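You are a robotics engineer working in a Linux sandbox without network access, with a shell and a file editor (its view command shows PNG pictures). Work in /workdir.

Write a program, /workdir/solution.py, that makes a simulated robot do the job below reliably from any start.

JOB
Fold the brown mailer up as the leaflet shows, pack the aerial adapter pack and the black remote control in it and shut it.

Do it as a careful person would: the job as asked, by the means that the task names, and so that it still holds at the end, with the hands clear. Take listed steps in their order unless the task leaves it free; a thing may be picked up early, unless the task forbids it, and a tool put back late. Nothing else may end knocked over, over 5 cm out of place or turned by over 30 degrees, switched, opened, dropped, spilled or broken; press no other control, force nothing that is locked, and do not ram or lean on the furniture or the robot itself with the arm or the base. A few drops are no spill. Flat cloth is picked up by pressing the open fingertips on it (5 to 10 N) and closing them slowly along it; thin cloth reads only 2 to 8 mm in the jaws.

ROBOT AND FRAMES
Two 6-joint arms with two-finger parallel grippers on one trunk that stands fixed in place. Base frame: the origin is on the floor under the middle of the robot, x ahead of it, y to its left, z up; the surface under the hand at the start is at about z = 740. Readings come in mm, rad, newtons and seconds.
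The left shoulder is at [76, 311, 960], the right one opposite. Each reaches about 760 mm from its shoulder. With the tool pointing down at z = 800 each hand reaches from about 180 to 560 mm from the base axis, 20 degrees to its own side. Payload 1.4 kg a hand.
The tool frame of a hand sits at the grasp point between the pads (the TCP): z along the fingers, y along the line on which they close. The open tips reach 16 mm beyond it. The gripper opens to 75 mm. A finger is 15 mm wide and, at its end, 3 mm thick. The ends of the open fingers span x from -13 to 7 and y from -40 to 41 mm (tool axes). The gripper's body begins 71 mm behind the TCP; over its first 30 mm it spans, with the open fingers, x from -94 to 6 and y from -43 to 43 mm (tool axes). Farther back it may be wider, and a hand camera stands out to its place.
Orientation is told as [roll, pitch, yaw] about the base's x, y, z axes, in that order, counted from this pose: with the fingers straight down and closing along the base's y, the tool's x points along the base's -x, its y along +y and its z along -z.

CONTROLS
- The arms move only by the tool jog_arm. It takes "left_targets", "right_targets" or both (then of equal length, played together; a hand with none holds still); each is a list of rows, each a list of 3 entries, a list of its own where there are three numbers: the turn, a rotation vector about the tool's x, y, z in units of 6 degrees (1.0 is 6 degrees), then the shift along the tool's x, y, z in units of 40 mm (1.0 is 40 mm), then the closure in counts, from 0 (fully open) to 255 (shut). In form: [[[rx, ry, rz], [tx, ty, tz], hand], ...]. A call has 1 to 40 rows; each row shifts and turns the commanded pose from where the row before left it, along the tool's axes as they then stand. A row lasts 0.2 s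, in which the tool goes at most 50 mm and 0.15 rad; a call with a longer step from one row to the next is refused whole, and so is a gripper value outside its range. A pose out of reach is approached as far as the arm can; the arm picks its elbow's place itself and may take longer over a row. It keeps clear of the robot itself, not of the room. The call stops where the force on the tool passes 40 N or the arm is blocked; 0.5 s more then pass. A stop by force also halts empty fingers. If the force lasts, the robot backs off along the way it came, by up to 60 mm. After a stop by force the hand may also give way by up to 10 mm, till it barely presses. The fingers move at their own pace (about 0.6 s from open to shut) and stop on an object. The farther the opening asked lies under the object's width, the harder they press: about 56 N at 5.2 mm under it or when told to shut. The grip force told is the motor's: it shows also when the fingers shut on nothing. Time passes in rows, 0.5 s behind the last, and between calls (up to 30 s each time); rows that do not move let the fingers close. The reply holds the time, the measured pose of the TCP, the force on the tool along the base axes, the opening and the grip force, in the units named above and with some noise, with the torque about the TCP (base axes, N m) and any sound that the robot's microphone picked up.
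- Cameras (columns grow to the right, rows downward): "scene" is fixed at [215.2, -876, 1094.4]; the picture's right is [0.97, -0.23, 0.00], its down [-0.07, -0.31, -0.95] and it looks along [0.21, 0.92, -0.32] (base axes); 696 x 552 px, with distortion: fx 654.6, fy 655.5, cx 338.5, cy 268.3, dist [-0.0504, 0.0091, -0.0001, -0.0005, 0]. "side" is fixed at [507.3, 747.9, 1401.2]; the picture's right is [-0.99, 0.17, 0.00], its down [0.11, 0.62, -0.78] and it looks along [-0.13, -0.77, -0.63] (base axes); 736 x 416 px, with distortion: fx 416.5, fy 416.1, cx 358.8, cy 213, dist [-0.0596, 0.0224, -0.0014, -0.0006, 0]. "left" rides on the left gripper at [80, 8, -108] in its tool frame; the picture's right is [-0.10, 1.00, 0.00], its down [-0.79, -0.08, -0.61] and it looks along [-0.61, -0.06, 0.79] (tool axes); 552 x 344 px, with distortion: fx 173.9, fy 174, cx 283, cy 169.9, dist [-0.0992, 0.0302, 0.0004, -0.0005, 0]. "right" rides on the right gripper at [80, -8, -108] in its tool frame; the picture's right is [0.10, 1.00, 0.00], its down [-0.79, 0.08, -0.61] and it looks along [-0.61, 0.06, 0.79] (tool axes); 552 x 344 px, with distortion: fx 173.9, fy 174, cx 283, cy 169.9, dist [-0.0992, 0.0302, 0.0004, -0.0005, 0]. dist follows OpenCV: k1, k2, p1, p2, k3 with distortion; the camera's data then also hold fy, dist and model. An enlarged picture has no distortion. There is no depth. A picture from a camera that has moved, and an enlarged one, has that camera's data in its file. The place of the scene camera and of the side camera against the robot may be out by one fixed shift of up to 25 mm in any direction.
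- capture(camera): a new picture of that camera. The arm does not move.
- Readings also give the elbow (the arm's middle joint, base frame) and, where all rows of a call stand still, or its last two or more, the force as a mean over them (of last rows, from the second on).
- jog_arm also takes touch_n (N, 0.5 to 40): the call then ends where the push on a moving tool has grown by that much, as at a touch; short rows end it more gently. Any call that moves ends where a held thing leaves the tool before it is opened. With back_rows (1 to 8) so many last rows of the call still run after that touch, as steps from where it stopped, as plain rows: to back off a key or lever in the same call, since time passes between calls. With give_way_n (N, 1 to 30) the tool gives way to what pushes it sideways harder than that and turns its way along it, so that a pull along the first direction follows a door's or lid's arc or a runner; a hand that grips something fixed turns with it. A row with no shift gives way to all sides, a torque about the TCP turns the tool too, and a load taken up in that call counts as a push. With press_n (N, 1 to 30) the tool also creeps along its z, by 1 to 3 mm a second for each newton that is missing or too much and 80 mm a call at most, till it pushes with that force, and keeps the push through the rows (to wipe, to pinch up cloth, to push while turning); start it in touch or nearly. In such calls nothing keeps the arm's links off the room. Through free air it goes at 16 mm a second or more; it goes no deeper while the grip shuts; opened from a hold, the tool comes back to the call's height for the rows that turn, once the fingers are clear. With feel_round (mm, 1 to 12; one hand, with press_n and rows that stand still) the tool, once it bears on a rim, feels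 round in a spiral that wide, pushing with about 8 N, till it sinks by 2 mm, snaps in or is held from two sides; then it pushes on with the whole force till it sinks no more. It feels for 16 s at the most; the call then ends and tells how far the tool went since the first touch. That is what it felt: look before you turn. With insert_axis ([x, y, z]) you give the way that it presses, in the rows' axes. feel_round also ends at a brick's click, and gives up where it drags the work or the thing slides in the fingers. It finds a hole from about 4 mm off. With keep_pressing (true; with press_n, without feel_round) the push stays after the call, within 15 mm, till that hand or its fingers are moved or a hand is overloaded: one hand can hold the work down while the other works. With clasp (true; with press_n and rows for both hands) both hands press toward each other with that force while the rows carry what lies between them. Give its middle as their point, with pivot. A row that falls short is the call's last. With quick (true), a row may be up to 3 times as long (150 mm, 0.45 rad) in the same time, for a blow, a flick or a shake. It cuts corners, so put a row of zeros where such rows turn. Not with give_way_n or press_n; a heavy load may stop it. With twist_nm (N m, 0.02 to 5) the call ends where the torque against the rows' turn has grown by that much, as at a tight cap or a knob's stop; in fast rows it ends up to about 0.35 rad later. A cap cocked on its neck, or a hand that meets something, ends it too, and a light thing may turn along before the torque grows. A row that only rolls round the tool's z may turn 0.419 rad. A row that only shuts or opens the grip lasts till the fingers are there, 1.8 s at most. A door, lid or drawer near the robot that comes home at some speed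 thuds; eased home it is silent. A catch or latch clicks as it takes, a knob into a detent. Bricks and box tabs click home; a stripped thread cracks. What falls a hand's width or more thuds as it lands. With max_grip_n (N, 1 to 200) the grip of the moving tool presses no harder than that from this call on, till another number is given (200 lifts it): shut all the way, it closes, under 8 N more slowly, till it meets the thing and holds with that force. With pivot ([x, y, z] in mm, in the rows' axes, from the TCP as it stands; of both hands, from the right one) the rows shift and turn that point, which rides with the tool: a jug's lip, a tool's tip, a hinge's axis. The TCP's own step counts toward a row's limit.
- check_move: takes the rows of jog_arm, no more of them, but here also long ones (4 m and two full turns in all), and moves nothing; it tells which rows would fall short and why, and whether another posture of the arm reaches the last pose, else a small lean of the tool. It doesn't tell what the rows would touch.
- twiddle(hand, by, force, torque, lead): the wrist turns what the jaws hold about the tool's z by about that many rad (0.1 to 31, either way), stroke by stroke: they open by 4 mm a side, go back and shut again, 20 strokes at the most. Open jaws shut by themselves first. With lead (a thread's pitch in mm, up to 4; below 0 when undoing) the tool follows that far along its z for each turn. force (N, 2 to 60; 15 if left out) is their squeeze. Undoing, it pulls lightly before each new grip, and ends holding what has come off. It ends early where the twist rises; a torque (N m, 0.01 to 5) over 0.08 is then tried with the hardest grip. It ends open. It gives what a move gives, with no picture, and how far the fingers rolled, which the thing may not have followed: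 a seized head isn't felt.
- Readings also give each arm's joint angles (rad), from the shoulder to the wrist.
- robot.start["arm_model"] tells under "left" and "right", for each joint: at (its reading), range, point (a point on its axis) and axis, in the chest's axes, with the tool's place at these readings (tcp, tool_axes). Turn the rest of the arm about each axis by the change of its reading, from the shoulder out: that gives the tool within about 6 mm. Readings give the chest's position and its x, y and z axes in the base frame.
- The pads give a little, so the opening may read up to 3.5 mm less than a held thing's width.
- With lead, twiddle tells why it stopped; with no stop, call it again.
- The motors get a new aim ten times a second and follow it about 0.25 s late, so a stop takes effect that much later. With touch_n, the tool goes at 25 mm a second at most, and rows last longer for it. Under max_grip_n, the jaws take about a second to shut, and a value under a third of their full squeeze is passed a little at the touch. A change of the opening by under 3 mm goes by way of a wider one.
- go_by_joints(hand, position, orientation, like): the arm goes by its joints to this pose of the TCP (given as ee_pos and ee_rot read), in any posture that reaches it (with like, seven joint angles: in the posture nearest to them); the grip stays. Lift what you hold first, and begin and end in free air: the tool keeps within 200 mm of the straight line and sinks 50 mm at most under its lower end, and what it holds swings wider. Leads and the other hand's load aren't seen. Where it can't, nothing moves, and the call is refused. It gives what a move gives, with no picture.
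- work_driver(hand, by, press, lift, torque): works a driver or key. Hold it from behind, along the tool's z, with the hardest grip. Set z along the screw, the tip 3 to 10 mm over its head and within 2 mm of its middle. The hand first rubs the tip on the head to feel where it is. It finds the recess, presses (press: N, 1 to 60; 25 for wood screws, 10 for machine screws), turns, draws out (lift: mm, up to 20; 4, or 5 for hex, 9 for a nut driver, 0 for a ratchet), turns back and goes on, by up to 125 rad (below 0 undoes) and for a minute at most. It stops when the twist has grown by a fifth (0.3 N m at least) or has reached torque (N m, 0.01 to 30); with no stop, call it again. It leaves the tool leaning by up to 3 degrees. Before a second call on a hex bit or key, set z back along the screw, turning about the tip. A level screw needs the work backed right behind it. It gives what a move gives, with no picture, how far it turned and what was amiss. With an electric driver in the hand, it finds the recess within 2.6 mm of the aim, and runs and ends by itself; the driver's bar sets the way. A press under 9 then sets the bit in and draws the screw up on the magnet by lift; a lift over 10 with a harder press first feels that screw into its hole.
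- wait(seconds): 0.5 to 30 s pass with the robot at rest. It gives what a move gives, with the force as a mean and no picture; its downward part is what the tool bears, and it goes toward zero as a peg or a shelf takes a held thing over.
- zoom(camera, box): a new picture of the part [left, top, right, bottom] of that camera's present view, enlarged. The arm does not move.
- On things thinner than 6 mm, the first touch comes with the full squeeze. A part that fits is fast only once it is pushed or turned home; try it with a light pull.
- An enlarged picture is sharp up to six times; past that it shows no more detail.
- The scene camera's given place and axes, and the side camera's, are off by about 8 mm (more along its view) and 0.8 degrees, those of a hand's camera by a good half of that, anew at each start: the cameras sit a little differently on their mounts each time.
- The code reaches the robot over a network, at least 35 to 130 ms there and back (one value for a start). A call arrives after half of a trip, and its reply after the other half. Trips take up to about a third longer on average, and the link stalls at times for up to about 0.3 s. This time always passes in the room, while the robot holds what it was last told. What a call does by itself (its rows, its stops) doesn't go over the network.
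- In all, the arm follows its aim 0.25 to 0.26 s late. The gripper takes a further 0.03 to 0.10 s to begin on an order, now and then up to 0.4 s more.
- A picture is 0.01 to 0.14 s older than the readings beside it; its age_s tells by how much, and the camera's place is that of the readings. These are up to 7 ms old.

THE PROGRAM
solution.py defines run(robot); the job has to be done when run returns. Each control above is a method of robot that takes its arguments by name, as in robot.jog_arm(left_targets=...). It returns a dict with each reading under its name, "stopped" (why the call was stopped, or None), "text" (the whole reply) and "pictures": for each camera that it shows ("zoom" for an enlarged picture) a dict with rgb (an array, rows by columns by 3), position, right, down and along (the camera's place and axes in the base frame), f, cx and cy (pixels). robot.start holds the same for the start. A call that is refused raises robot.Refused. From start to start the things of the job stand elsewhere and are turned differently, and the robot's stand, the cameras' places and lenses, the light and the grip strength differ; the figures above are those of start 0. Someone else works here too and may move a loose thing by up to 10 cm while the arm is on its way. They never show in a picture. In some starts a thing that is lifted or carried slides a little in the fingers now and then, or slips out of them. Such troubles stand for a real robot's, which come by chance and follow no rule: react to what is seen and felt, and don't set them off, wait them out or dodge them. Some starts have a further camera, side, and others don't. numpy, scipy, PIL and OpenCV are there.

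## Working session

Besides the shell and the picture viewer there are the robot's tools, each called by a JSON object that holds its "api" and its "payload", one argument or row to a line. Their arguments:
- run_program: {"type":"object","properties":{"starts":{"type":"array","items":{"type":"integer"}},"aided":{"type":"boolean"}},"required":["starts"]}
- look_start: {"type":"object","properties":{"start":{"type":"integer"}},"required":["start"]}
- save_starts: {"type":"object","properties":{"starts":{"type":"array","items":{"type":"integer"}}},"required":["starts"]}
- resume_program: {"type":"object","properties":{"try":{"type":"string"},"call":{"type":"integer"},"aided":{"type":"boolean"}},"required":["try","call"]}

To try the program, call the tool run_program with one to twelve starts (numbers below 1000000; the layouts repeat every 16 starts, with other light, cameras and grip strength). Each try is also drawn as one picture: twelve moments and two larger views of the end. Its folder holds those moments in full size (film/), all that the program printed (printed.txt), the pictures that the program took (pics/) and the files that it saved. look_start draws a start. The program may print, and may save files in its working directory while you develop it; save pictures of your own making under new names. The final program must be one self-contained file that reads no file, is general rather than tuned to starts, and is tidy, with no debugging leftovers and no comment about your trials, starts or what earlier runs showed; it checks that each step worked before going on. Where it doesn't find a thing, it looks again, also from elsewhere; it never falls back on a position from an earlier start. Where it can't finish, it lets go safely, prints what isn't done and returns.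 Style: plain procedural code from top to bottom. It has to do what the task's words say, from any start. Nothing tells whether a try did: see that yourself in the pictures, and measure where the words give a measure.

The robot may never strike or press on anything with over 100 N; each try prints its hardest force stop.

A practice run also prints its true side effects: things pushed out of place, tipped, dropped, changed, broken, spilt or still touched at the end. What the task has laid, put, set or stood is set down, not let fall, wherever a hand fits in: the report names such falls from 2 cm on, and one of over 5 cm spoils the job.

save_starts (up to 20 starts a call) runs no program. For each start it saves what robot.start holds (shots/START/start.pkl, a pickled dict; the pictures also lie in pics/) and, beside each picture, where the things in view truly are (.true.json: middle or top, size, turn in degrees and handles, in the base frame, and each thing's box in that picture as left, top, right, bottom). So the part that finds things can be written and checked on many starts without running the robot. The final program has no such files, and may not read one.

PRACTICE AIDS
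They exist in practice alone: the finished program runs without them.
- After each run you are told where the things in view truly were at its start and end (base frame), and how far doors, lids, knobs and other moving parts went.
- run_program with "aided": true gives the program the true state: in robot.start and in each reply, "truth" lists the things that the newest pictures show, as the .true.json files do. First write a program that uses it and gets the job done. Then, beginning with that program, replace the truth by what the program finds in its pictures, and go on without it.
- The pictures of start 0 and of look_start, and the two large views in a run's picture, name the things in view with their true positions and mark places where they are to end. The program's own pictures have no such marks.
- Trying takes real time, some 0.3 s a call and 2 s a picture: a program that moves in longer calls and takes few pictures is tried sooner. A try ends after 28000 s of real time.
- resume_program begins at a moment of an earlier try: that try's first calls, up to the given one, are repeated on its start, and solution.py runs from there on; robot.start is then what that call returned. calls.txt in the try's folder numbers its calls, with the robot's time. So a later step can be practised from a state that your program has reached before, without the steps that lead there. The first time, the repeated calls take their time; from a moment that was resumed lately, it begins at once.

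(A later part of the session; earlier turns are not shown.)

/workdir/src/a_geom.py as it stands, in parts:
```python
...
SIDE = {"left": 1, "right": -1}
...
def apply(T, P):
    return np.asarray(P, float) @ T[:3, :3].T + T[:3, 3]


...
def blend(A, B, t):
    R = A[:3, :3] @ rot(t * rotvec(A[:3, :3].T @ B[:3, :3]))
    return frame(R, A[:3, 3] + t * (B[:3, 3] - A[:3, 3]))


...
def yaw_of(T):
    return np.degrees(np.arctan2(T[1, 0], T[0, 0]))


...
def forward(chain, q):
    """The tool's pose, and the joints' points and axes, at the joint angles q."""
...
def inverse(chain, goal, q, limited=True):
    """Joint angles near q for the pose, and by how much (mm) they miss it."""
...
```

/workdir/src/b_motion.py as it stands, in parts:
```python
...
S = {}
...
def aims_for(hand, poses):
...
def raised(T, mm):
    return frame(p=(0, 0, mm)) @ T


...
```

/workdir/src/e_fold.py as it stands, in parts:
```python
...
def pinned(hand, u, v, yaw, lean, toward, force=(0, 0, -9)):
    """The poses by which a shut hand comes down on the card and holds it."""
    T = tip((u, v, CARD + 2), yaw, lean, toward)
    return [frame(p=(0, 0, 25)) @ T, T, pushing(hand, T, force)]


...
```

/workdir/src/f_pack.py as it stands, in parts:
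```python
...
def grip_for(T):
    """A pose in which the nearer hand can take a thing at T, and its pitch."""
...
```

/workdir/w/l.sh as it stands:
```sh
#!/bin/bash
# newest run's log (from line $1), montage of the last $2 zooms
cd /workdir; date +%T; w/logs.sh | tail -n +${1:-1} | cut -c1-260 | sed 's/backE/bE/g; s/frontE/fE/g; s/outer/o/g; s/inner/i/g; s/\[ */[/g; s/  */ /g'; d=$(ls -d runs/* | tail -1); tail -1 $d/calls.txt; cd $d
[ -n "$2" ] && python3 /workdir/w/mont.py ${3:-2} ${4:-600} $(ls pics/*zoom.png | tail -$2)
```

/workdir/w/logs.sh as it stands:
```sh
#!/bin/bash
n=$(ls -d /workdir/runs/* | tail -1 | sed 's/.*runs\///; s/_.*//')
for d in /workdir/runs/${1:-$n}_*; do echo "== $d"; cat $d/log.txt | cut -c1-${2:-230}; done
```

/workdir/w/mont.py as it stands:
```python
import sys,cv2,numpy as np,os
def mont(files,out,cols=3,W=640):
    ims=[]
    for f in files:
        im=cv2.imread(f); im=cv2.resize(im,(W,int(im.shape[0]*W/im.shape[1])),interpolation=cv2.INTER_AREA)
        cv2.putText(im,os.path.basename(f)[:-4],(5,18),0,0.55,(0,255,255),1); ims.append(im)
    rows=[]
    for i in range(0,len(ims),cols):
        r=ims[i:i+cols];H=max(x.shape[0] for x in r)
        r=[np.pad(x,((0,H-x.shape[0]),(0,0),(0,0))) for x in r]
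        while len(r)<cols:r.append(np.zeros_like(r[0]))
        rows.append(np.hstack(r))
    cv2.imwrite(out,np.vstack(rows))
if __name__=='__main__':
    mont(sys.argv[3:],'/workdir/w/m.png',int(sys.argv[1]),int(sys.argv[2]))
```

{"api": "run_program", "payload": {
  "starts": [16,20,22,25],
  "aided": true
}}

```text
start 16: the program ran to its end; ended at 89 s after 49 calls; force stops 0; side effects: kit box back is still touched; picture: runs/075_start16/film.png
truly, at the start (base frame, mm): brown mailer middle [388.0, 44.0, 741.0], turned 121.0 degrees; aerial adapter pack middle [436.0, -421.0, 750.0], turned 39.0 degrees; brown mailer inside top [385.0, 42.0, 743.0], turned 121.0 degrees; black remote control middle [423.0, 341.0, 749.0], turned -9.0 degrees; brown mailer right outer wall middle [324.0, 151.0, 741.0], turned to -0.0 degrees (shut 90.0, open 0.0); brown mailer right back ear middle [255.0, 98.0, 741.0], turned to 0.0 degrees (shut 90.0, open 0.0); brown mailer right wall top middle [306.0, 181.0, 741.0], turned to 0.0 degrees (shut 90.0, open 0.0); brown mailer right inner wall middle [289.0, 211.0, 741.0], turned to 0.0 degrees (shut 90.0, open 0.0); brown mailer right front ear middle [404.0, 187.0, 741.0], turned to -0.0 degrees (shut 90.0, open 0.0); brown mailer back wall middle [313.0, -1.0, 741.0], turned to -0.0 degrees (shut 90.0, open 0.0); brown mailer front wall middle [464.0, 89.0, 741.0], turned to 0.0 degrees (shut 90.0, open 0.0); brown mailer right lid wing middle [184.0, 45.0, 741.0], turned to 0.0 degrees (shut 90.0, open 0.0); brown mailer lid middle [238.0, -45.0, 741.0], turned to -0.0 degrees (shut 90.0, open 0.0); brown mailer left back ear middle [373.0, -99.0, 741.0], turned to 0.0 degrees (shut 90.0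, open 0.0); brown mailer left outer wall middle [452.0, -63.0, 741.0], turned to -0.0 degrees (shut 90.0, open 0.0); brown mailer left front ear middle [522.0, -10.0, 741.0], turned to -0.0 degrees (shut 90.0, open 0.0)
truly, at the end (base frame, mm): brown mailer middle [371.0, 79.0, 742.0], turned 178.0 degrees; aerial adapter pack middle [403.0, -424.0, 750.0], turned 0.0 degrees; brown mailer inside top [371.0, 75.0, 743.0], turned 178.0 degrees; black remote control middle [402.0, 425.0, 749.0], turned -89.0 degrees; brown mailer back wall middle [368.0, -9.0, 741.0], turned to 0.0 degrees (shut 90.0, open 0.0); brown mailer right back ear middle [253.0, -3.0, 742.0], turned to 0.3 degrees (shut 90.0, open 0.0); brown mailer right lid wing middle [259.0, -92.0, 742.0], turned to 0.3 degrees (shut 90.0, open 0.0); brown mailer right outer wall middle [246.0, 84.0, 742.0], turned to 0.0 degrees (shut 90.0, open 0.0); brown mailer lid middle [365.0, -95.0, 741.0], turned to 0.0 degrees (shut 90.0, open 0.0); brown mailer tuck flap middle [362.0, -178.0, 742.0], turned to 0.5 degrees (shut 90.0, open 0.0); brown mailer right wall top middle [211.0, 85.0, 742.0], turned to -0.0 degrees (shut 90.0, open 0.0); brown mailer right inner wall middle [177.0, 86.0, 742.0], turned to 0.0 degrees (shut 90.0, open 0.0); brown mailer left back ear middle [483.0, -12.0, 742.0], turned to 0.3 degrees (shut 90.0, open 0.0); brown mailer front wall middle [374.0, 167.0, 742.0], turned to 0.0 degrees (shut 90.0, open 0.0); brown mailer right front ear middle [259.0, 170.0, 742.0], turned to 0.0 degrees (shut 90.0, open 0.0); brown mailer left lid wing middle [470.0, -99.0, 742.0], turned to 0.1 degrees (shut 90.0, open 0.0)
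truly, parts that move: brown mailer right outer wall turns from 90 (shut) to 0 (open) degrees: -0 at the start, -0 to -0 on the way, 0 at the end; brown mailer right back ear turns from 90 (shut) to 0 (open) degrees: 0 at the start, 0 to 0.3 on the way, 0.3 at the end; brown mailer right wall top turns from 90 (shut) to 0 (open) degrees: 0 at the start, 0 to 0 on the way, -0 at the end; brown mailer right inner wall turns from 90 (shut) to 0 (open) degrees: 0 at the start, 0 to 0 on the way, 0 at the end; brown mailer right front ear turns from 90 (shut) to 0 (open) degrees: -0 at the start, -0 to -0 on the way, 0 at the end; brown mailer back wall turns from 90 (shut) to 0 (open) degrees: -0 at the start, -0.1 to -0 on the way, 0 at the end; brown mailer front wall turns from 90 (shut) to 0 (open) degrees: 0 at the start, 0 to 0 on the way, 0 at the end; brown mailer right lid wing turns from 90 (shut) to 0 (open) degrees: 0 at the start, 0 to 0.3 on the way, 0.3 at the end

start 20: the program ran to its end; ended at 119 s after 55 calls; force stops 0; side effects: kit box is still touched; kit box back is still touched; kit box lid is still touched; picture: runs/075_start20/film.png
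truly, at the start (base frame, mm): brown mailer middle [427.0, 4.0, 741.0], turned -137.0 degrees; aerial adapter pack middle [338.0, -267.0, 750.0], turned -152.0 degrees; brown mailer inside top [430.0, 1.0, 743.0], turned -137.0 degrees; black remote control middle [282.0, 410.0, 749.0], turned -28.0 degrees; brown mailer right wall top middle [311.0, -106.0, 741.0], turned to 0.0 degrees (shut 90.0, open 0.0); brown mailer right inner wall middle [286.0, -129.0, 741.0], turned to 0.0 degrees (shut 90.0, open 0.0); brown mailer right outer wall middle [336.0, -82.0, 741.0], turned to -0.0 degrees (shut 90.0, open 0.0); brown mailer right back ear middle [403.0, -138.0, 741.0], turned to 0.0 degrees (shut 90.0, open 0.0); brown mailer right front ear middle [284.0, -12.0, 741.0], turned to -0.0 degrees (shut 90.0, open 0.0); brown mailer right lid wing middle [471.0, -196.0, 741.0], turned to 0.0 degrees (shut 90.0, open 0.0); brown mailer back wall middle [488.0, -60.0, 741.0], turned to -0.0 degrees (shut 90.0, open 0.0); brown mailer front wall middle [367.0, 68.0, 741.0], turned to 0.0 degrees (shut 90.0, open 0.0); brown mailer lid middle [547.0, -123.0, 741.0], turned to -0.0 degrees (shut 90.0, open 0.0); brown mailer left outer wall middle [518.0, 89.0, 741.0], turned to -0.0 degrees (shut 90.0, open 0.0); brown mailer left back ear middle [570.0, 19.0, 741.0], turned to 0.0 degrees (shut 90.0, open 0.0); brown mailer left front ear middle [452.0, 146.0, 741.0], turned to -0.0 degrees (shut 90.0, open 0.0)
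truly, at the end (base frame, mm): brown mailer middle [407.0, 92.0, 741.0], turned 177.0 degrees; aerial adapter pack middle [399.0, -423.0, 750.0], turned -180.0 degrees; brown mailer inside top [407.0, 88.0, 743.0], turned 177.0 degrees; black remote control middle [405.0, 427.0, 749.0], turned -90.0 degrees; brown mailer back wall middle [405.0, 64.0, 756.0], turned to 152.8 degrees (shut 90.0, open 0.0); brown mailer lid middle [409.0, 134.0, 805.0], turned to -11.3 degrees (shut 90.0, open 0.0); brown mailer front wall middle [412.0, 179.0, 742.0], turned to 0.1 degrees (shut 90.0, open 0.0); brown mailer right lid wing middle [304.0, 141.0, 804.0], turned to 1.0 degrees (shut 90.0, open 0.0); brown mailer left back ear middle [508.0, 46.0, 774.0], turned to -55.4 degrees (shut 90.0, open 0.0); brown mailer right back ear middle [301.0, 59.0, 774.0], turned to -55.4 degrees (shut 90.0, open 0.0); brown mailer right front ear middle [297.0, 185.0, 742.0], turned to 0.2 degrees (shut 90.0, open 0.0); brown mailer right outer wall middle [282.0, 99.0, 742.0], turned to 0.1 degrees (shut 90.0, open 0.0); brown mailer left lid wing middle [515.0, 128.0, 805.0], turned to 0.4 degrees (shut 90.0, open 0.0); brown mailer tuck flap middle [413.0, 199.0, 856.0], turned to 0.6 degrees (shut 90.0, open 0.0); brown mailer left outer wall middle [532.0, 84.0, 742.0], turned to 0.1 degrees (shut 90.0, open 0.0); brown mailer left front ear middle [527.0, 171.0, 742.0], turned to 0.0 degrees (shut 90.0, open 0.0)
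truly, parts that move: brown mailer right wall top turns from 90 (shut) to 0 (open) degrees: 0 at the start, 0 to 0 on the way, -0 at the end; brown mailer right inner wall turns from 90 (shut) to 0 (open) degrees: 0 at the start, 0 to 0 on the way, -0 at the end; brown mailer right outer wall turns from 90 (shut) to 0 (open) degrees: -0 at the start, -0 to 0.1 on the way, 0.1 at the end; brown mailer right back ear turns from 90 (shut) to 0 (open) degrees: 0 at the start, -56.4 to 0.3 on the way, -55.4 at the end; brown mailer right front ear turns from 90 (shut) to 0 (open) degrees: -0 at the start, -0 to 0.2 on the way, 0.2 at the end; brown mailer right lid wing turns from 90 (shut) to 0 (open) degrees: 0 at the start, 0 to 6.7 on the way, 1 at the end; brown mailer back wall turns from 90 (shut) to 0 (open) degrees: -0 at the start, -0.1 to 152.8 on the way, 152.8 at the end; brown mailer front wall turns from 90 (shut) to 0 (open) degrees: 0 at the start, 0 to 0.1 on the way, 0.1 at the end

start 22: the program ran to its end; ended at 94 s after 55 calls; force stops 0; side effects: none; picture: runs/075_start22/film.png
truly, at the start (base frame, mm): brown mailer middle [345.0, -54.0, 741.0], turned -180.0 degrees; aerial adapter pack middle [312.0, -479.0, 750.0], turned 7.0 degrees; brown mailer inside top [345.0, -58.0, 743.0], turned -180.0 degrees; black remote control middle [257.0, 230.0, 749.0], turned -63.0 degrees; brown mailer right front ear middle [230.0, 32.0, 741.0], turned to -0.0 degrees (shut 90.0, open 0.0); brown mailer front wall middle [344.0, 34.0, 741.0], turned to 0.0 degrees (shut 90.0, open 0.0); brown mailer right outer wall middle [220.0, -55.0, 741.0], turned to -0.0 degrees (shut 90.0, open 0.0); brown mailer tuck flap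 middle [347.0, -311.0, 741.0], turned to -0.0 degrees (shut 90.0, open 0.0); brown mailer right wall top middle [185.0, -55.0, 741.0], turned to -0.0 degrees (shut 90.0, open 0.0); brown mailer lid middle [346.0, -228.0, 741.0], turned to -0.0 degrees (shut 90.0, open 0.0); brown mailer right inner wall middle [151.0, -55.0, 741.0], turned to -0.0 degrees (shut 90.0, open 0.0); brown mailer right lid wing middle [241.0, -229.0, 741.0], turned to 0.0 degrees (shut 90.0, open 0.0); brown mailer right back ear middle [231.0, -141.0, 741.0], turned to 0.0 degrees (shut 90.0, open 0.0); brown mailer left lid wing middle [451.0, -228.0, 741.0], turned to 0.0 degrees (shut 90.0, open 0.0); brown mailer back wall middle [346.0, -142.0, 741.0], turned to -0.0 degrees (shut 90.0, open 0.0); brown mailer left front ear middle [459.0, 33.0, 741.0], turned to -0.0 degrees (shut 90.0, open 0.0)
truly, at the end (base frame, mm): brown mailer middle [306.0, 75.0, 742.0], turned -179.0 degrees; aerial adapter pack middle [396.0, -420.0, 750.0], turned -2.0 degrees; brown mailer inside top [306.0, 71.0, 743.0], turned -179.0 degrees; black remote control middle [405.0, 427.0, 749.0], turned -90.0 degrees; brown mailer back wall middle [307.0, -13.0, 742.0], turned to 0.0 degrees (shut 90.0, open 0.0); brown mailer right lid wing middle [203.0, -101.0, 742.0], turned to 0.3 degrees (shut 90.0, open 0.0); brown mailer right back ear middle [192.0, -13.0, 742.0], turned to 0.1 degrees (shut 90.0, open 0.0); brown mailer lid middle [308.0, -100.0, 742.0], turned to -0.0 degrees (shut 90.0, open 0.0); brown mailer right outer wall middle [181.0, 73.0, 742.0], turned to 0.0 degrees (shut 90.0, open 0.0); brown mailer tuck flap middle [309.0, -182.0, 742.0], turned to 0.0 degrees (shut 90.0,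 open 0.0); brown mailer left back ear middle [422.0, -10.0, 742.0], turned to 0.1 degrees (shut 90.0, open 0.0); brown mailer front wall middle [305.0, 162.0, 741.0], turned to 0.0 degrees (shut 90.0, open 0.0); brown mailer right front ear middle [190.0, 160.0, 742.0], turned to 0.5 degrees (shut 90.0, open 0.0); brown mailer left lid wing middle [413.0, -99.0, 742.0], turned to 0.3 degrees (shut 90.0, open 0.0); brown mailer left outer wall middle [431.0, 77.0, 742.0], turned to 0.0 degrees (shut 90.0, open 0.0); brown mailer left wall top middle [466.0, 77.0, 742.0], turned to 0.1 degrees (shut 90.0, open 0.0)
truly, parts that move: brown mailer right front ear turns from 90 (shut) to 0 (open) degrees: -0 at the start, -0 to 0.5 on the way, 0.5 at the end; brown mailer front wall turns from 90 (shut) to 0 (open) degrees: 0 at the start, -0.3 to 0 on the way, 0 at the end; brown mailer right outer wall turns from 90 (shut) to 0 (open) degrees: -0 at the start, -0 to -0 on the way, 0 at the end; brown mailer tuck flap turns from 90 (shut) to 0 (open) degrees: -0 at the start, -0 to -0 on the way, 0 at the end; brown mailer right wall top turns from 90 (shut) to 0 (open) degrees: -0 at the start, -0 to -0 on the way, -0 at the end; brown mailer lid turns from 90 (shut) to 0 (open) degrees: -0 at the start, -0 to -0 on the way, -0 at the end; brown mailer right inner wall turns from 90 (shut) to 0 (open) degrees: -0 at the start, -0 to -0 on the way, -0 at the end; brown mailer right lid wing turns from 90 (shut) to 0 (open) degrees: 0 at the start, 0 to 0.3 on the way, 0.3 at the end

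start 25: the program ran to its end; ended at 36 s after 25 calls; force stops 0; side effects: none; picture: runs/075_start25/film.png
truly, at the start (base frame, mm): brown mailer middle [336.0, -96.0, 741.0], turned -43.0 degrees; aerial adapter pack middle [240.0, -448.0, 750.0], turned -156.0 degrees; brown mailer inside top [339.0, -93.0, 743.0], turned -43.0 degrees; black remote control middle [331.0, 259.0, 749.0], turned 31.0 degrees; brown mailer left back ear middle [312.0, 46.0, 741.0], turned to 0.0 degrees (shut 90.0, open 0.0); brown mailer right front ear middle [360.0, -238.0, 741.0], turned to -0.0 degrees (shut 90.0, open 0.0); brown mailer left outer wall middle [245.0, -10.0, 741.0], turned to -0.0 degrees (shut 90.0, open 0.0); brown mailer left wall top middle [220.0, 14.0, 741.0], turned to 0.0 degrees (shut 90.0, open 0.0); brown mailer left inner wall middle [195.0, 37.0, 741.0], turned to 0.0 degrees (shut 90.0, open 0.0); brown mailer front wall middle [276.0, -160.0, 741.0], turned to 0.0 degrees (shut 90.0, open 0.0); brown mailer left lid wing middle [380.0, 103.0, 741.0], turned to 0.0 degrees (shut 90.0, open 0.0); brown mailer right outer wall middle [427.0, -182.0, 741.0], turned to -0.0 degrees (shut 90.0, open 0.0); brown mailer back wall middle [397.0, -32.0, 741.0], turned to -0.0 degrees (shut 90.0, open 0.0); brown mailer left front ear middle [193.0, -80.0, 741.0], turned to -0.0 degrees (shut 90.0, open 0.0); brown mailer right wall top middle [452.0, -206.0, 741.0], turned to 0.0 degrees (shut 90.0, open 0.0); brown mailer right inner wall middle [477.0, -230.0, 741.0], turned to 0.0 degrees (shut 90.0, open 0.0)
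truly, at the end (base frame, mm): brown mailer middle [336.0, -96.0, 741.0], turned -43.0 degrees; aerial adapter pack middle [240.0, -448.0, 750.0], turned -156.0 degrees; brown mailer inside top [339.0, -93.0, 743.0], turned -43.0 degrees; black remote control middle [331.0, 259.0, 749.0], turned 31.0 degrees; brown mailer left lid wing middle [380.0, 103.0, 741.0], turned to 0.0 degrees (shut 90.0, open 0.0); brown mailer left back ear middle [312.0, 46.0, 741.0], turned to 0.0 degrees (shut 90.0, open 0.0); brown mailer lid middle [456.0, 30.0, 741.0], turned to -0.0 degrees (shut 90.0, open 0.0); brown mailer tuck flap middle [513.0, 90.0, 741.0], turned to -0.0 degrees (shut 90.0, open 0.0); brown mailer back wall middle [397.0, -32.0, 741.0], turned to -0.0 degrees (shut 90.0, open 0.0); brown mailer left outer wall middle [245.0, -10.0, 741.0], turned to -0.0 degrees (shut 90.0, open 0.0); brown mailer left wall top middle [220.0, 14.0, 741.0], turned to 0.0 degrees (shut 90.0, open 0.0); brown mailer left inner wall middle [195.0, 37.0, 741.0], turned to 0.0 degrees (shut 90.0, open 0.0); brown mailer right lid wing middle [533.0, -42.0, 741.0], turned to 0.0 degrees (shut 90.0, open 0.0); brown mailer right front ear middle [360.0, -238.0, 741.0], turned to -0.0 degrees (shut 90.0, open 0.0); brown mailer right back ear middle [479.0, -112.0, 741.0], turned to 0.0 degrees (shut 90.0, open 0.0); brown mailer left front ear middle [193.0, -80.0, 741.0], turned to -0.0 degrees (shut 90.0, open 0.0)
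truly, parts that move: brown mailer left back ear turns from 90 (shut) to 0 (open) degrees: 0 at the start, 0 to 0 on the way, 0 at the end; brown mailer right front ear turns from 90 (shut) to 0 (open) degrees: -0 at the start, -0 to -0 on the way, -0 at the end; brown mailer left outer wall turns from 90 (shut) to 0 (open) degrees: -0 at the start, -0 to -0 on the way, -0 at the end; brown mailer left wall top turns from 90 (shut) to 0 (open) degrees: 0 at the start, 0 to 0 on the way, 0 at the end; brown mailer left inner wall turns from 90 (shut) to 0 (open) degrees: 0 at the start, 0 to 0 on the way, 0 at the end; brown mailer front wall turns from 90 (shut) to 0 (open) degrees: 0 at the start, 0 to 0 on the way, 0 at the end; brown mailer left lid wing turns from 90 (shut) to 0 (open) degrees: 0 at the start, 0 to 0 on the way, 0 at the end; brown mailer right outer wall turns from 90 (shut) to 0 (open) degrees: -0 at the start, -0 to -0 on the way, -0 at the end
```

```bash
cd /workdir && w/l.sh | grep -v '^  File\|^    \|Traceback' | cut -c1-220
```

```text
03:25:43
== /workdir/runs/075_start16
surveyed t=24 L[52 -21 49]F[2 1 2]w75g0 R[-118 78 50]F[1 0 1]w75g0 off1,-1,0,z0,t0 
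THING aerial [436. -421.] 0.84 (array([-3. , 1.1]), 1)
taken t=38 R[-424 201 7]F[0 1 0]w44g25 off1,-1,0,z0,t0 
parked t=43 R[-408 230 7]F[0 0 0]w70g0 off1,-1,0,z0,t0 
THING black [423. 341.] 0.96 (array([-1.8, -1.3]), -1)
taken t=57 L[232 -179 6]F[0 0 -1]w40g26 R[-277 206 134]F[0 1 0]w70g0 off1,-1,0,z0,t0 
parked t=63 L[324 -200 7]F[0 1 0]w65g0 off1,-1,0,z0,t0 
blank t=68 L[103 -15 146]F[1 0 0]w75g0 R[-139 125 144]F[-1 1 0]w75g0 off0,-0,0,z0,t0 vs wanted -18,39,-59
dragged 25 t=81 L[63 -90 32]F[-1 1 0]w0g40 R[-90 166 30]F[-4 -1 -2]w0g41 off-1,4,-2,z1,t0 
blank t=83 L[26 -61 145]F[1 0 -1]w75g0 R[11 220 143]F[-2 0 0]w75g0 off0,-0,1,z1,t0 vs wanted -1,4,-3
MARK placed call 46
ceback (most recent call last):
 File "solution.py", line 1461, in run
 try: main(robot)
 ~~~~^^^^^^^
 File "solution.py", line 1526, in main
 lay_out();fold_walls();fold_sides();pack_things();shut()
 ~~~~~~~~~~^^
 File "solution.py", line 1356, in fold_walls
 fold_back_wall(first, second)
 ~~~~~~~~~~~~~~^^^^^^^^^^^^^^^
 File "solution.py", line 976, in fold_back_wall
 must(move({holder: hold}, mm=20))
 ~~~~^^^^^^^^^^^^^^^^^^^^^^^^^^^^^
 File "solution.py", line 353, in must
 raise Trouble(f"a move was cut short: {why}")
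<run_path>.Trouble: a move was cut short: row 11 (row 11: the arm would meet the robot's body; short by 6.0 mm and 0.017 rad)

fail t=89 [left hand out of reach, a: row 11 (row 11: the arm would meet the robot's body; short by 6.0 mm and 0.017 rad)] L[64 89 -2]F[-2 -1 23]w0g39 R[92 201 52]F[0 0 0]w62g0 off0,-0,1,z1,t0 
MARK end call 49
== /workdir/runs/075_start20
surveyed t=24 L[-34 -101 50]F[0 -1 1]w75g0 R[103 42 51]F[0 0 1]w75g0 off-2,-1,-1,z0,t0 
THING aerial [338. -267.] 0.96 (array([0.9, 1.8]), 0)
taken t=38 R[255 135 8]F[1 1 0]w44g29 off-2,-1,-1,z0,t0 
parked t=42 R[317 287 8]F[0 -1 0]w70g0 off-2,-1,-1,z0,t0 
THING black [282. 410.] 0.95 (array([-6.8, 4.3]), 0)
taken t=56 L[-166 -396 7]F[0 0 0]w40g28 R[265 166 135]F[-1 -1 0]w70g0 off-2,-1,-1,z0,t0 
parked t=62 L[-269 -327 7]F[0 -1 0]w65g0 off-2,-1,-1,z0,t0 
blank t=66 L[-40 -150 145]F[1 -1 -1]w75g0 R[153 51 145]F[1 -1 0]w74g0 off-2,0,-1,z0,t0 vs wanted -26,80,44
dragged 25 t=80 L[-90 -90 30]F[1 0 0]w0g40 R[77 193 32]F[-1 0 -2]w0g38 off-8,-0,-2,z1,t0 
blank t=82 L[56 -56 145]F[-1 0 -1]w75g0 R[48 224 144]F[0 1 0]w75g0 off-2,-1,-0,z1,t0 vs wanted -6,1,-2
MARK placed call 46
push t=93 L[62 90 -3]F[-2 -1 23]w0g36 R[83 183 3]F[7 11 3]w63g5 off-2,-1,-0,z1,t0 
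up t=95 R[84 168 44]F[8 13 4]w63g6 off-2,-2,-0,z1,t0 lid=33 wing+=7
held t=104 L[18 -29 -3]F[-2 -1 21]w0g36 R[-1 307 11]F[1 1 0]w0g36 off-1,-2,-0,z0,t0 lid=9
under t=110 R[-4 108 71]F[0 6 2]w0g35 off-2,-2,-0,z0,t0 back=36 lid=48 wing+=1
ls();fold_sides();pack_things();shut()
 ~~~~~~~~~~^^
 File "solution.py", line 1356, in fold_walls
 fold_back_wall(first, second)
 ~~~~~~~~~~~~~~^^^^^^^^^^^^^^^
 File "solution.py", line 986, in fold_back_wall
 bend_wall(folder, 1, 0, 60)
 ~~~~~~~~~^^^^^^^^^^^^^^^^^^
 File "solution.py", line 967, in bend_wall
 must(move({hand: path}, mm=12, rest=15)); note("over")
 ~~~~^^^^^^^^^^^^^^^^^^^^^^^^^^^^^^^^^^^^
 File "solution.py", line 353, in must
 raise Trouble(f"a move was cut short: {why}")
<run_path>.Trouble: a move was cut short: stopped in row 40 (right hand): the arm was blocked (hand on something outside); the commanded pose is now the measured one

fail t=119 STOP stopped in row 40 (right hand): the arm was blocked (hand on something outside); the comma L[18 -24 10]F[0 0 0]w0g36 R[-4 -10 33]F[2 2 4]w0g36 off-1,-10,-1,z0,t0 back=153 bE+=-56 bE-=-56 lid=-12
MARK end call 55
== /workdir/runs/075_start22
surveyed t=23 L[-36 -155 50]F[0 0 1]w75g0 R[-34 42 50]F[0 -1 0]w75g0 off0,-2,-1,z0,t0 
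THING aerial [312. -479.] 0.8 (array([-1.4, -2.9]), 1)
THING aerial [312. -479.] 0.51 (array([0.5, -4.1]), 3)
taken t=40 R[40 427 7]F[0 0 1]w44g28 off0,-2,-1,z0,t0 
parked t=44 R[-47 369 8]F[-1 0 1]w70g0 off0,-2,-1,z0,t0 
THING black [257. 230.] 0.87 (array([-6.3, 0.9]), 1)
taken t=57 L[95 -283 7]F[-1 0 0]w39g28 R[-3 244 133]F[-1 1 0]w70g0 off0,-2,-1,z0,t0 
parked t=62 L[-56 -481 8]F[1 0 1]w66g0 off0,-2,-1,z0,t0 
blank t=66 L[-6 -194 145]F[1 0 -1]w75g0 R[-4 82 144]F[-1 0 1]w75g0 off1,-2,-1,z0,t0 vs wanted -48,139,1
dragged 25 t=77 L[-73 -91 31]F[0 0 0]w0g36 R[-59 256 31]F[1 0 0]w0g40 off-12,19,1,z1,t0 
blank t=79 L[-40 -78 142]F[0 0 0]w75g0 R[-35 203 143]F[0 1 -1]w75g0 off-1,-2,-0,z1,t0 vs wanted -11,21,1
dragged 25 t=88 L[-117 -89 31]F[1 1 -2]w0g40 R[-57 259 30]F[0 0 -1]w0g40 off-8,8,1,z1,t0 
blank t=90 L[-45 -69 141]F[0 1 0]w75g0 R[-38 213 142]F[1 -1 0]w74g0 off-0,-3,-0,z1,t0 vs wanted -8,11,1
MARK placed call 52
 File "solution.py", line 1461, in run
 try: main(robot)
 ~~~~^^^^^^^
 File "solution.py", line 1526, in main
 lay_out();fold_walls();fold_sides();pack_things();shut()
 ~~~~~~~~~~^^
 File "solution.py", line 1356, in fold_walls
 fold_back_wall(first, second)
 ~~~~~~~~~~~~~~^^^^^^^^^^^^^^^
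 File "solution.py", line 976, in fold_back_wall
 must(move({holder: hold}, mm=20))
 ~~~~^^^^^^^^^^^^^^^^^^^^^^^^^^^^^
 File "solution.py", line 353, in must
 raise Trouble(f"a move was cut short: {why}")
<run_path>.Trouble: a move was cut short: row 2 (row 2: the arm would meet the robot's body; short by 4.0 mm and 0.0 rad)

fail t=94 [left hand out of reach, a: row 2 (row 2: the arm would meet the robot's body; short by 4.0 mm and 0.0 rad)] L[53 97 42]F[-1 -2 5]w0g44 R[91 203 52]F[-2 1 0]w61g0 off-0,-3,-0,z1,t0 
MARK end call 55
== /workdir/runs/075_start25
surveyed t=23 L[-106 176 50]F[-1 -1 0]w75g0 R[29 33 49]F[1 0 0]w75g0 off-5,4,0,z0,t0 
THING aerial [240. -448.] 0.6 (array([1.5, 5.9]), 0)
main(robot)
 ~~~~^^^^^^^
 File "solution.py", line 1526, in main
 lay_out();fold_walls();fold_sides();pack_things();shut()
 ~~~~~~~^^
 File "solution.py", line 1348, in lay_out
 park(name)
 ~~~~^^^^^^
 File "solution.py", line 1195, in park
 hand, grip, pitch = take(name)
 ~~~~^^^^^^
 File "solution.py", line 1169, in take
 must(move({hand: [raised(grip, 35), grip]}, mm=15))
 ~~~~^^^^^^^^^^^^^^^^^^^^^^^^^^^^^^^^^^^^^^^^^^^^^^^
 File "solution.py", line 353, in must
 raise Trouble(f"a move was cut short: {why}")
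<run_path>.Trouble: a move was cut short: row 2 (row 2: the arm would meet the robot's body; short by 13.0 mm and 0.0 rad)

fail t=36 [right hand out of reach, : row 2 (row 2: the arm would meet the robot's body; short by 13.0 mm and 0.0 rad)] R[174 -318 54]F[0 0 1]w75g0 off-5,4,0,z0,t0 
MARK end call 25
25 35.9 s zoom
```

```bash
cd /workdir && grep -l "body.pkl" w/*.py; python3 - <<'E'
import pickle,numpy as np
d=pickle.load(open('/workdir/w/body.pkl','rb'));print(type(d),len(d),d[0] if isinstance(d,list) else list(d)[:5])
E
cat w/t7.py | head -30; ls runs/075_start16 runs/075_start16/film
```

```text
w/t7.py
<class 'numpy.ndarray'> 109 [array([ 225.        , -101.51915634,  800.        ,  -45.        ,
         20.        ,   45.        ,  128.43752754,  -73.63083531,
        910.02695335,  244.7439159 , -149.32629476,  969.69928748,
        196.45683799, -188.64088785, 1025.8463344 ,  219.83598398,
       -168.90856911,  940.95389312,  270.50125311, -183.29712384,
        870.47694656]), array([ 172.        , -116.68211212,  930.        ,   45.        ,
         40.        ,   90.        ,  115.43145751, -245.81744644,
        978.29146332,  232.18698937, -179.28471307, 1094.49717673,
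        176.77632314, -218.0678683 , 1144.04810951,  203.11269837,
       -189.26654387, 1064.90552349,  235.63961031, -116.14041301,
       1028.36008622]), array([ 204.        ,   47.53621189,  760.        ,  -45.        ,
         50.        ,   90.        ,  136.11774901,   -8.02756307,
        880.4685308 ,  254.55141683,  -77.65636627,  869.44384754,
        202.64938752, -136.89338982,  898.20014068,  235.11269837,
        -87.36931159,  832.58443175,  267.63961031,  -50.82387433,
        759.45830089]), array([ 227.        ,    8.70213829,  800.        ,   90.        ,
          0.        ,   90.        ,  235.        ,  -79.29786171,
        920.        ,  243.84195218,   88.33237119,  966.25631489,
        226.92209214,   52.71543029, 1040.24902978,  227.        ,
         52.70213829,  950.        ,  227.        ,   98.70213829,
        875.        ]), array([ 212.        , -270.14405473,  800.        ,  -45.        ,
         20.        ,   90.        ,  144.11774901, -258.02942998,
        932.11069551,  280.67678292, -367.72041718,  941.40693057,
        250.72000839, -358.47239418, 1019.16833315,  243.11269837,
       -350.6834493 ,  930.31272356,  275.63961031, -355.59723768,
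        848.71091792])]
exec(open('/workdir/w/col.py').read())
import re
out,am=pickle.load(open('runs/017_start15/probe.pkl','rb'))
D=[];N=[]
for y,z,yaw,lean,toward,t in out:
    m=re.search(r"\(row (\d+): (.*?); short by ([\d.]+) mm",t)
    if not m: N.append((round(y),z,yaw,lean,toward));continue
    if 'body' not in m[2] or m[1]=='1': continue
    x=420-8*(int(m[1])-1)+min(8,float(m[3]))
    T=tool((x,y,z),yaw,lean,toward);k,q,j=solve('right',T);P=forward(S['chain']['right'],q)[1]
    cam=apply(T,(88,-8,-120));fin=apply(T,(-90,0,-75));cyl=apply(T,(-44,0,-150))
    D.append((x,y,z,yaw,lean,toward,*cam,*P[4],*P[3],*cyl,*fin))
D=np.array(D);pickle.dump(D,open('w/body.pkl','wb'))
np.set_printoptions(precision=0,threshold=9999)
print(len(D),len(N));D=D[np.argsort(D[:,8])]
print('x y z yaw lean toward | cam | j5 | j4')
for d in D[::2]: print(' '.join(f'{v:.0f}' for v in d[:6]),'|',' '.join(f'{v:.0f}' for v in d[6:9]),'|',' '.join(f'{v:.0f}' for v in d[9:12]),'|',' '.join(f'{v:.0f}' for v in d[12:15]))
runs/075_start16:
calls.txt
d_thing_01_hover.pkl
d_thing_02_hover.pkl
film
film.png
log.txt
mark_end.pkl
mark_placed.pkl
pics
printed.txt
solution.py

runs/075_start16/film:
00_0s.png
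01_8s.png
02_16s.png
03_32s.png
04_38s.png
05_43s.png
06_51s.png
07_57s.png
08_62s.png
09_79s.png
10_86s.png
11_89s.png
```

View /workdir/runs/075_start16/film.png

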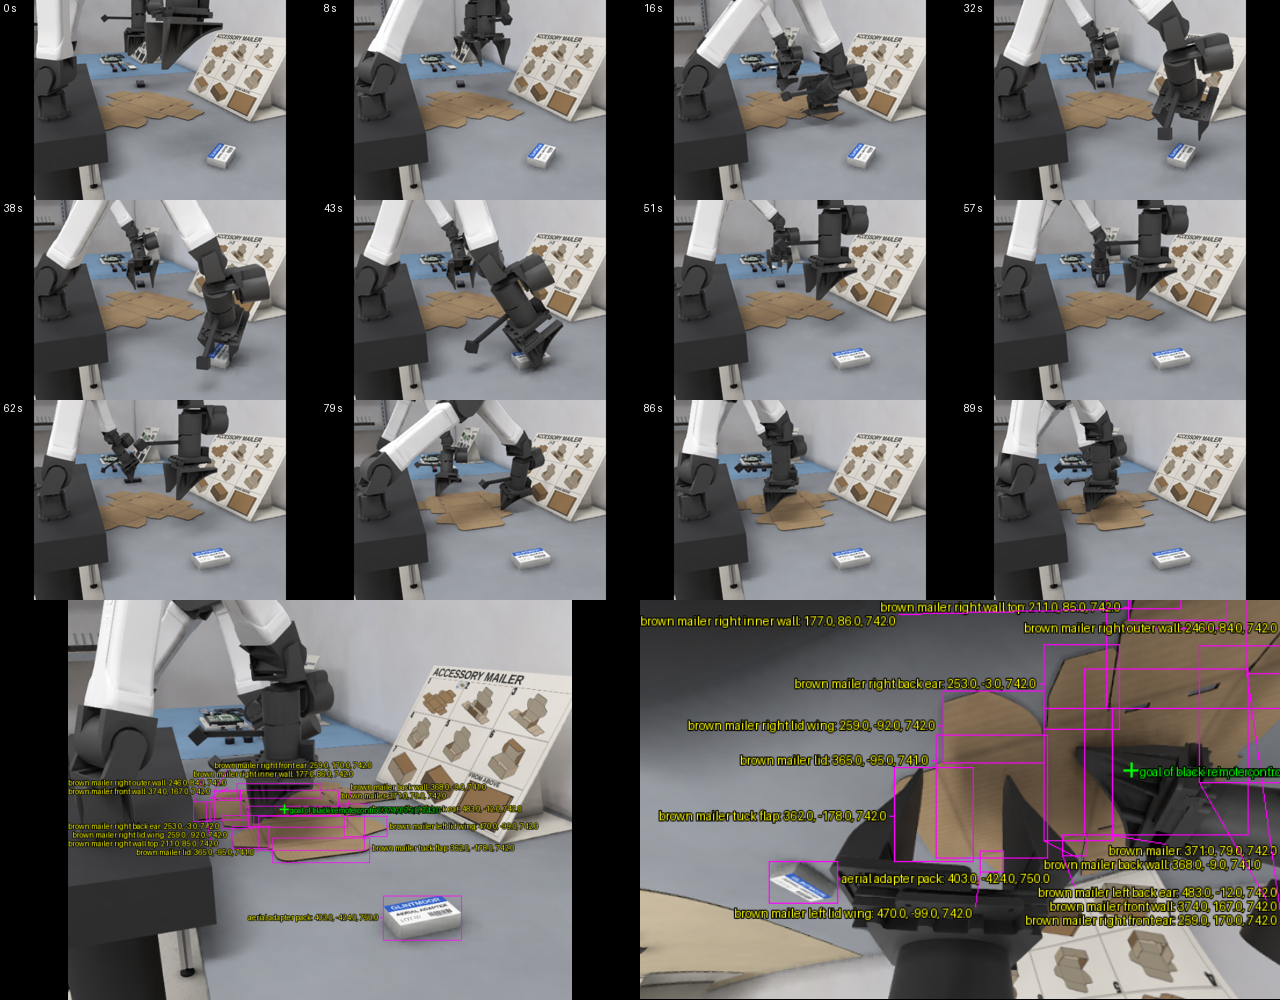

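```bash
cd /workdir && cat > w/t21.py <<'E'
exec(open('/workdir/w/col.py').read())
def show(hand,A):
    q=inverse(S['chain'][hand],A,S['q'][hand])[0];P=forward(S['chain'][hand],q)[1]
    print('tcp',A[:3,3],'cam',apply(A,(88,8*SIDE[hand],-120)),'j5',P[4],'j4',P[3],'cyl',apply(A,(-44,0,-150)),'fin',apply(A,(-90,0,-80)))
for r in ('075_start16','075_start22'):
    d,n,st=pickle.load(open(f'runs/{r}/mark_placed.pkl','rb'));S.update(d);S['flip']=-1;print(r,S['foot'])
    hold = pinned('left', -52, 95, 0, 48, 90, (-1, 3, -24))
    for A in aims_for('left',[raised(hold[0],30),hold[0],hold[1],blend(hold[1],hold[2],.5),hold[2]]): show('left',A)
d,n,st=pickle.load(open(f'runs/075_start25/mark_end.pkl','rb'));S.update(d)
g,p=grip_for(S['things']['aerial adapter pack']);print(p,yaw_of(g))
for A in aims_for('right',[raised(g,60),raised(g,35),g]): show('right',A)
D=pickle.load(open('w/body.pkl','rb'));np.set_printoptions(precision=0)
D=D[np.argsort(D[:,8])]
for d in D[:34]: print(d[:6],d[6:9],d[9:12],d[12:15])
E
python3 w/t21.py; grep -n "jog_arm" runs/075_start16/calls.txt | tail -2
```

```text
075_start16 620.0
tcp [311.4  -5.7 818.6] cam [224.4  92.5 889.3] j5 [385.6 103.3 946.5] j4 [323.9 140.6 989.3] cyl [356.5 108.3 915.6] fin [402.   54.1 870.7]
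tcp [311.4  -5.7 788.3] cam [224.4  92.5 858.9] j5 [385.6 103.3 916.1] j4 [323.9 140.6 959. ] cyl [356.5 108.3 885.2] fin [402.   54.1 840.4]
tcp [311.4  -5.7 762.9] cam [224.4  92.5 833.6] j5 [385.5 103.3 890.8] j4 [323.8 140.6 933.7] cyl [356.5 108.3 859.9] fin [402.   54.1 815.1]
tcp [282.1  30.3 720.5] cam [199.7 110.7 815.1] j5 [365.7 113.8 861.6] j4 [312.6 146.1 917.9] cyl [333.2 123.  835.5] fin [375.8  79.8 777.8]
tcp [252.2  66.6 677.7] cam [176.1 124.9 791.8] j5 [345.1 121.6 826.9] j4 [301.4 148.9 893.1] cyl [310.6 134.9 805.7] fin [349.3 104.9 737.8]
075_start22 548.0
tcp [257.6  -1.2 810.1] cam [174.2  91.3 891.8] j5 [335.8 103.1 938.1] j4 [277.4 144.8 981.6] cyl [307.5 110.8 907. ] fin [350.5  59.8 856.3]
tcp [257.5  -1.2 779.8] cam [174.1  91.4 861.5] j5 [335.7 103.2 907.8] j4 [277.4 144.8 951.3] cyl [307.4 110.9 876.7] fin [350.4  59.9 826. ]
tcp [257.5  -1.1 754.6] cam [174.   91.4 836.3] j5 [335.6 103.2 882.6] j4 [277.3 144.9 926.1] cyl [307.3 110.9 851.5] fin [350.4  60.  800.8]
tcp [234.9  35.2 717.6] cam [154.  108.1 819.4] j5 [318.8 114.5 859.7] j4 [268.  151.  915.6] cyl [287.7 126.4 833. ] fin [329.1  87.3 771.6]
tcp [212.4  71.6 680.4] cam [135.3 121.4 797.8] j5 [302.  122.6 831.9] j4 [259.3 153.9 897. ] cyl [269.3 138.7 809.6] fin [308.3 113.4 740. ]
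0 24.000000000000014
tcp [ 247.  -431.9  821.6] cam [ 330.  -392.8  939.1] j5 [ 245.3 -488.3  985.5] j4 [ 222.  -464.5 1062.5] cyl [ 216.7 -459.4  972.5] fin [ 171.1 -475.7  904.1]
tcp [ 247.1 -431.9  796.3] cam [ 330.  -392.8  913.8] j5 [ 245.4 -488.4  960.2] j4 [ 222.1 -464.6 1037.2] cyl [ 216.7 -459.5  947.2] fin [ 171.1 -475.8  878.8]
tcp [ 247.1 -432.   760.8] cam [ 330.  -392.8  878.3] j5 [ 245.4 -488.4  924.7] j4 [ 222.1 -464.6 1001.7] cyl [ 216.8 -459.5  911.7] fin [ 171.2 -475.8  843.3]
[219.  12. 735. 135.  50. 135.] [330. -88. 745.] [316. -30. 877.] [287. -60. 949.]
[300.  77. 760.   0.  50.   0.] [152.  69. 770.] [214. 111. 916.] [191.  50. 969.]
[233. -41. 735. 135.  40. 135.] [ 341. -138.  770.] [314. -66. 889.] [287. -91. 965.]
[ 212. -358.  735.   45.   40.   90.] [ 155. -487.  783.] [ 271. -462.  864.] [ 270. -461.  948.]
[ 304. -374.  735.    0.   40.   45.] [ 173. -425.  783.] [ 299. -478.  887.] [ 260. -449.  956.]
[ 226. -176.  800.   90.   60.   90.] [ 234. -323.  784.] [ 265. -297.  922.] [ 224. -298.  995.]
[ 323. -200.  800.    0.   60.    0.] [ 175. -208.  784.] [ 220. -187.  953.] [ 152. -235.  964.]
[324.  36. 800.   0.  60.   0.] [176.  28. 784.] [215.  67. 943.] [186.  -1. 983.]
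[324.  18. 800.   0.  60.   0.] [176.  10. 784.] [215.  47. 944.] [185. -21. 982.]
[196. -66. 760.  90.  50. 135.] [ 252. -202.  785.] [325. -96. 885.] [ 303. -113.  964.]
[313. -48. 760. -45.  50.   0.] [177.   9. 785.] [224. -51. 912.] [ 183. -113.  953.]
[271.  20. 760.  90.  50.  45.] [ 228. -119.  794.] [183. -10. 920.] [152. -84. 940.]
[ 225. -213.  760.   90.   40.   90.] [ 233. -357.  795.] [ 264. -283.  918.] [ 220. -286.  989.]
[320.  24. 760.   0.  40.   0.] [175.  16. 795.] [265.  56. 931.] [233.  -0. 984.]
[266.   6. 735.   0.  50.  90.] [178. -91. 806.] [ 336. -102.  864.] [ 276. -146.  903.]
[ 266. -167.  735.    0.   50.   90.] [ 178. -264.  806.] [ 349. -293.  843.] [ 308. -294.  916.]
[ 308. -356.  760.    0.   40.   45.] [ 177. -408.  808.] [ 304. -458.  914.] [ 261. -430.  980.]
[ 212. -335.  760.   45.   40.   90.] [ 155. -464.  808.] [ 273. -437.  891.] [ 269. -435.  975.]
[199. -73. 760.  90.  40. 135.] [ 250. -204.  808.] [309. -84. 905.] [ 283. -107.  981.]
[ 236. -236.  760.   45.   40.   90.] [ 179. -365.  808.] [ 306. -322.  904.] [ 273. -319.  981.]
[274.  66. 800. 135.  60.  90.] [342. -66. 811.] [257. -44. 942.] [ 206. -110.  954.]
[276.  72. 800.  90.  60.  45.] [231. -70. 811.] [170.  23. 943.] [143. -56. 950.]
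[260.  47. 760.  90.  40.  45.] [223. -86. 816.] [190.  39. 931.] [163. -32. 966.]
[ 260. -108.  735.   45.   20.   45.] [ 178. -201.  818.] [276. -93. 920.] [ 231. -136.  976.]
[ 260. -141.  735.   45.   20.   45.] [ 178. -234.  818.] [ 278. -129.  920.] [ 229. -167.  976.]
[267. -25. 735.   0.  40.  90.] [ 179. -109.  822.] [ 341. -112.  879.] [ 285. -150.  929.]
[267. -15. 735.   0.  40.  90.] [179. -98. 822.] [ 340. -101.  880.] [ 285. -141.  929.]
[267.  21. 735.   0.  40.  90.] [179. -63. 822.] [337. -64. 881.] [ 284. -109.  927.]
[ 284. -415.  735.  -45.   20.    0.] [ 179. -358.  825.] [ 287. -469.  913.] [ 240. -434.  973.]
[ 320. -382.  800.    0.   40.    0.] [ 175. -390.  835.] [ 275. -395.  980.] [ 206. -364. 1014.]
[225.  67. 800.  90.  40.  90.] [233. -78. 835.] [241.  22. 979.] [ 204.  -44. 1015.]
[266.  -3. 735.   0.  20.  90.] [178. -51. 845.] [338. -33. 901.] [297. -72. 963.]
[ 267. -326.  760.    0.   40.   90.] [ 179. -410.  847.] [ 343. -450.  873.] [ 335. -446.  956.]
[ 234. -304.  800.   45.   40.   90.] [ 177. -433.  848.] [ 300. -402.  935.] [ 286. -396. 1018.]
47:47 85.7 s jog_arm
48:48 88.6 s jog_arm
```

```bash
cd /workdir && ls runs/075_start22/pics | head -20 | tr '\n' ' '; python3 w/mont.py 3 500 $(ls runs/075_start22/pics/*left.png runs/075_start22/pics/*right.png | sort | sed -n 1,8p)
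```

```text
000_left.json 000_left.png 000_right.json 000_right.png 000_scene.json 000_scene.png 000_side.json 000_side.png 002_left.json 002_left.png 003_right.json 003_right.png 005_left.json 005_left.png 006_right.json 006_right.png 009_left.json 009_left.png 010_right.json 010_right.png 
```

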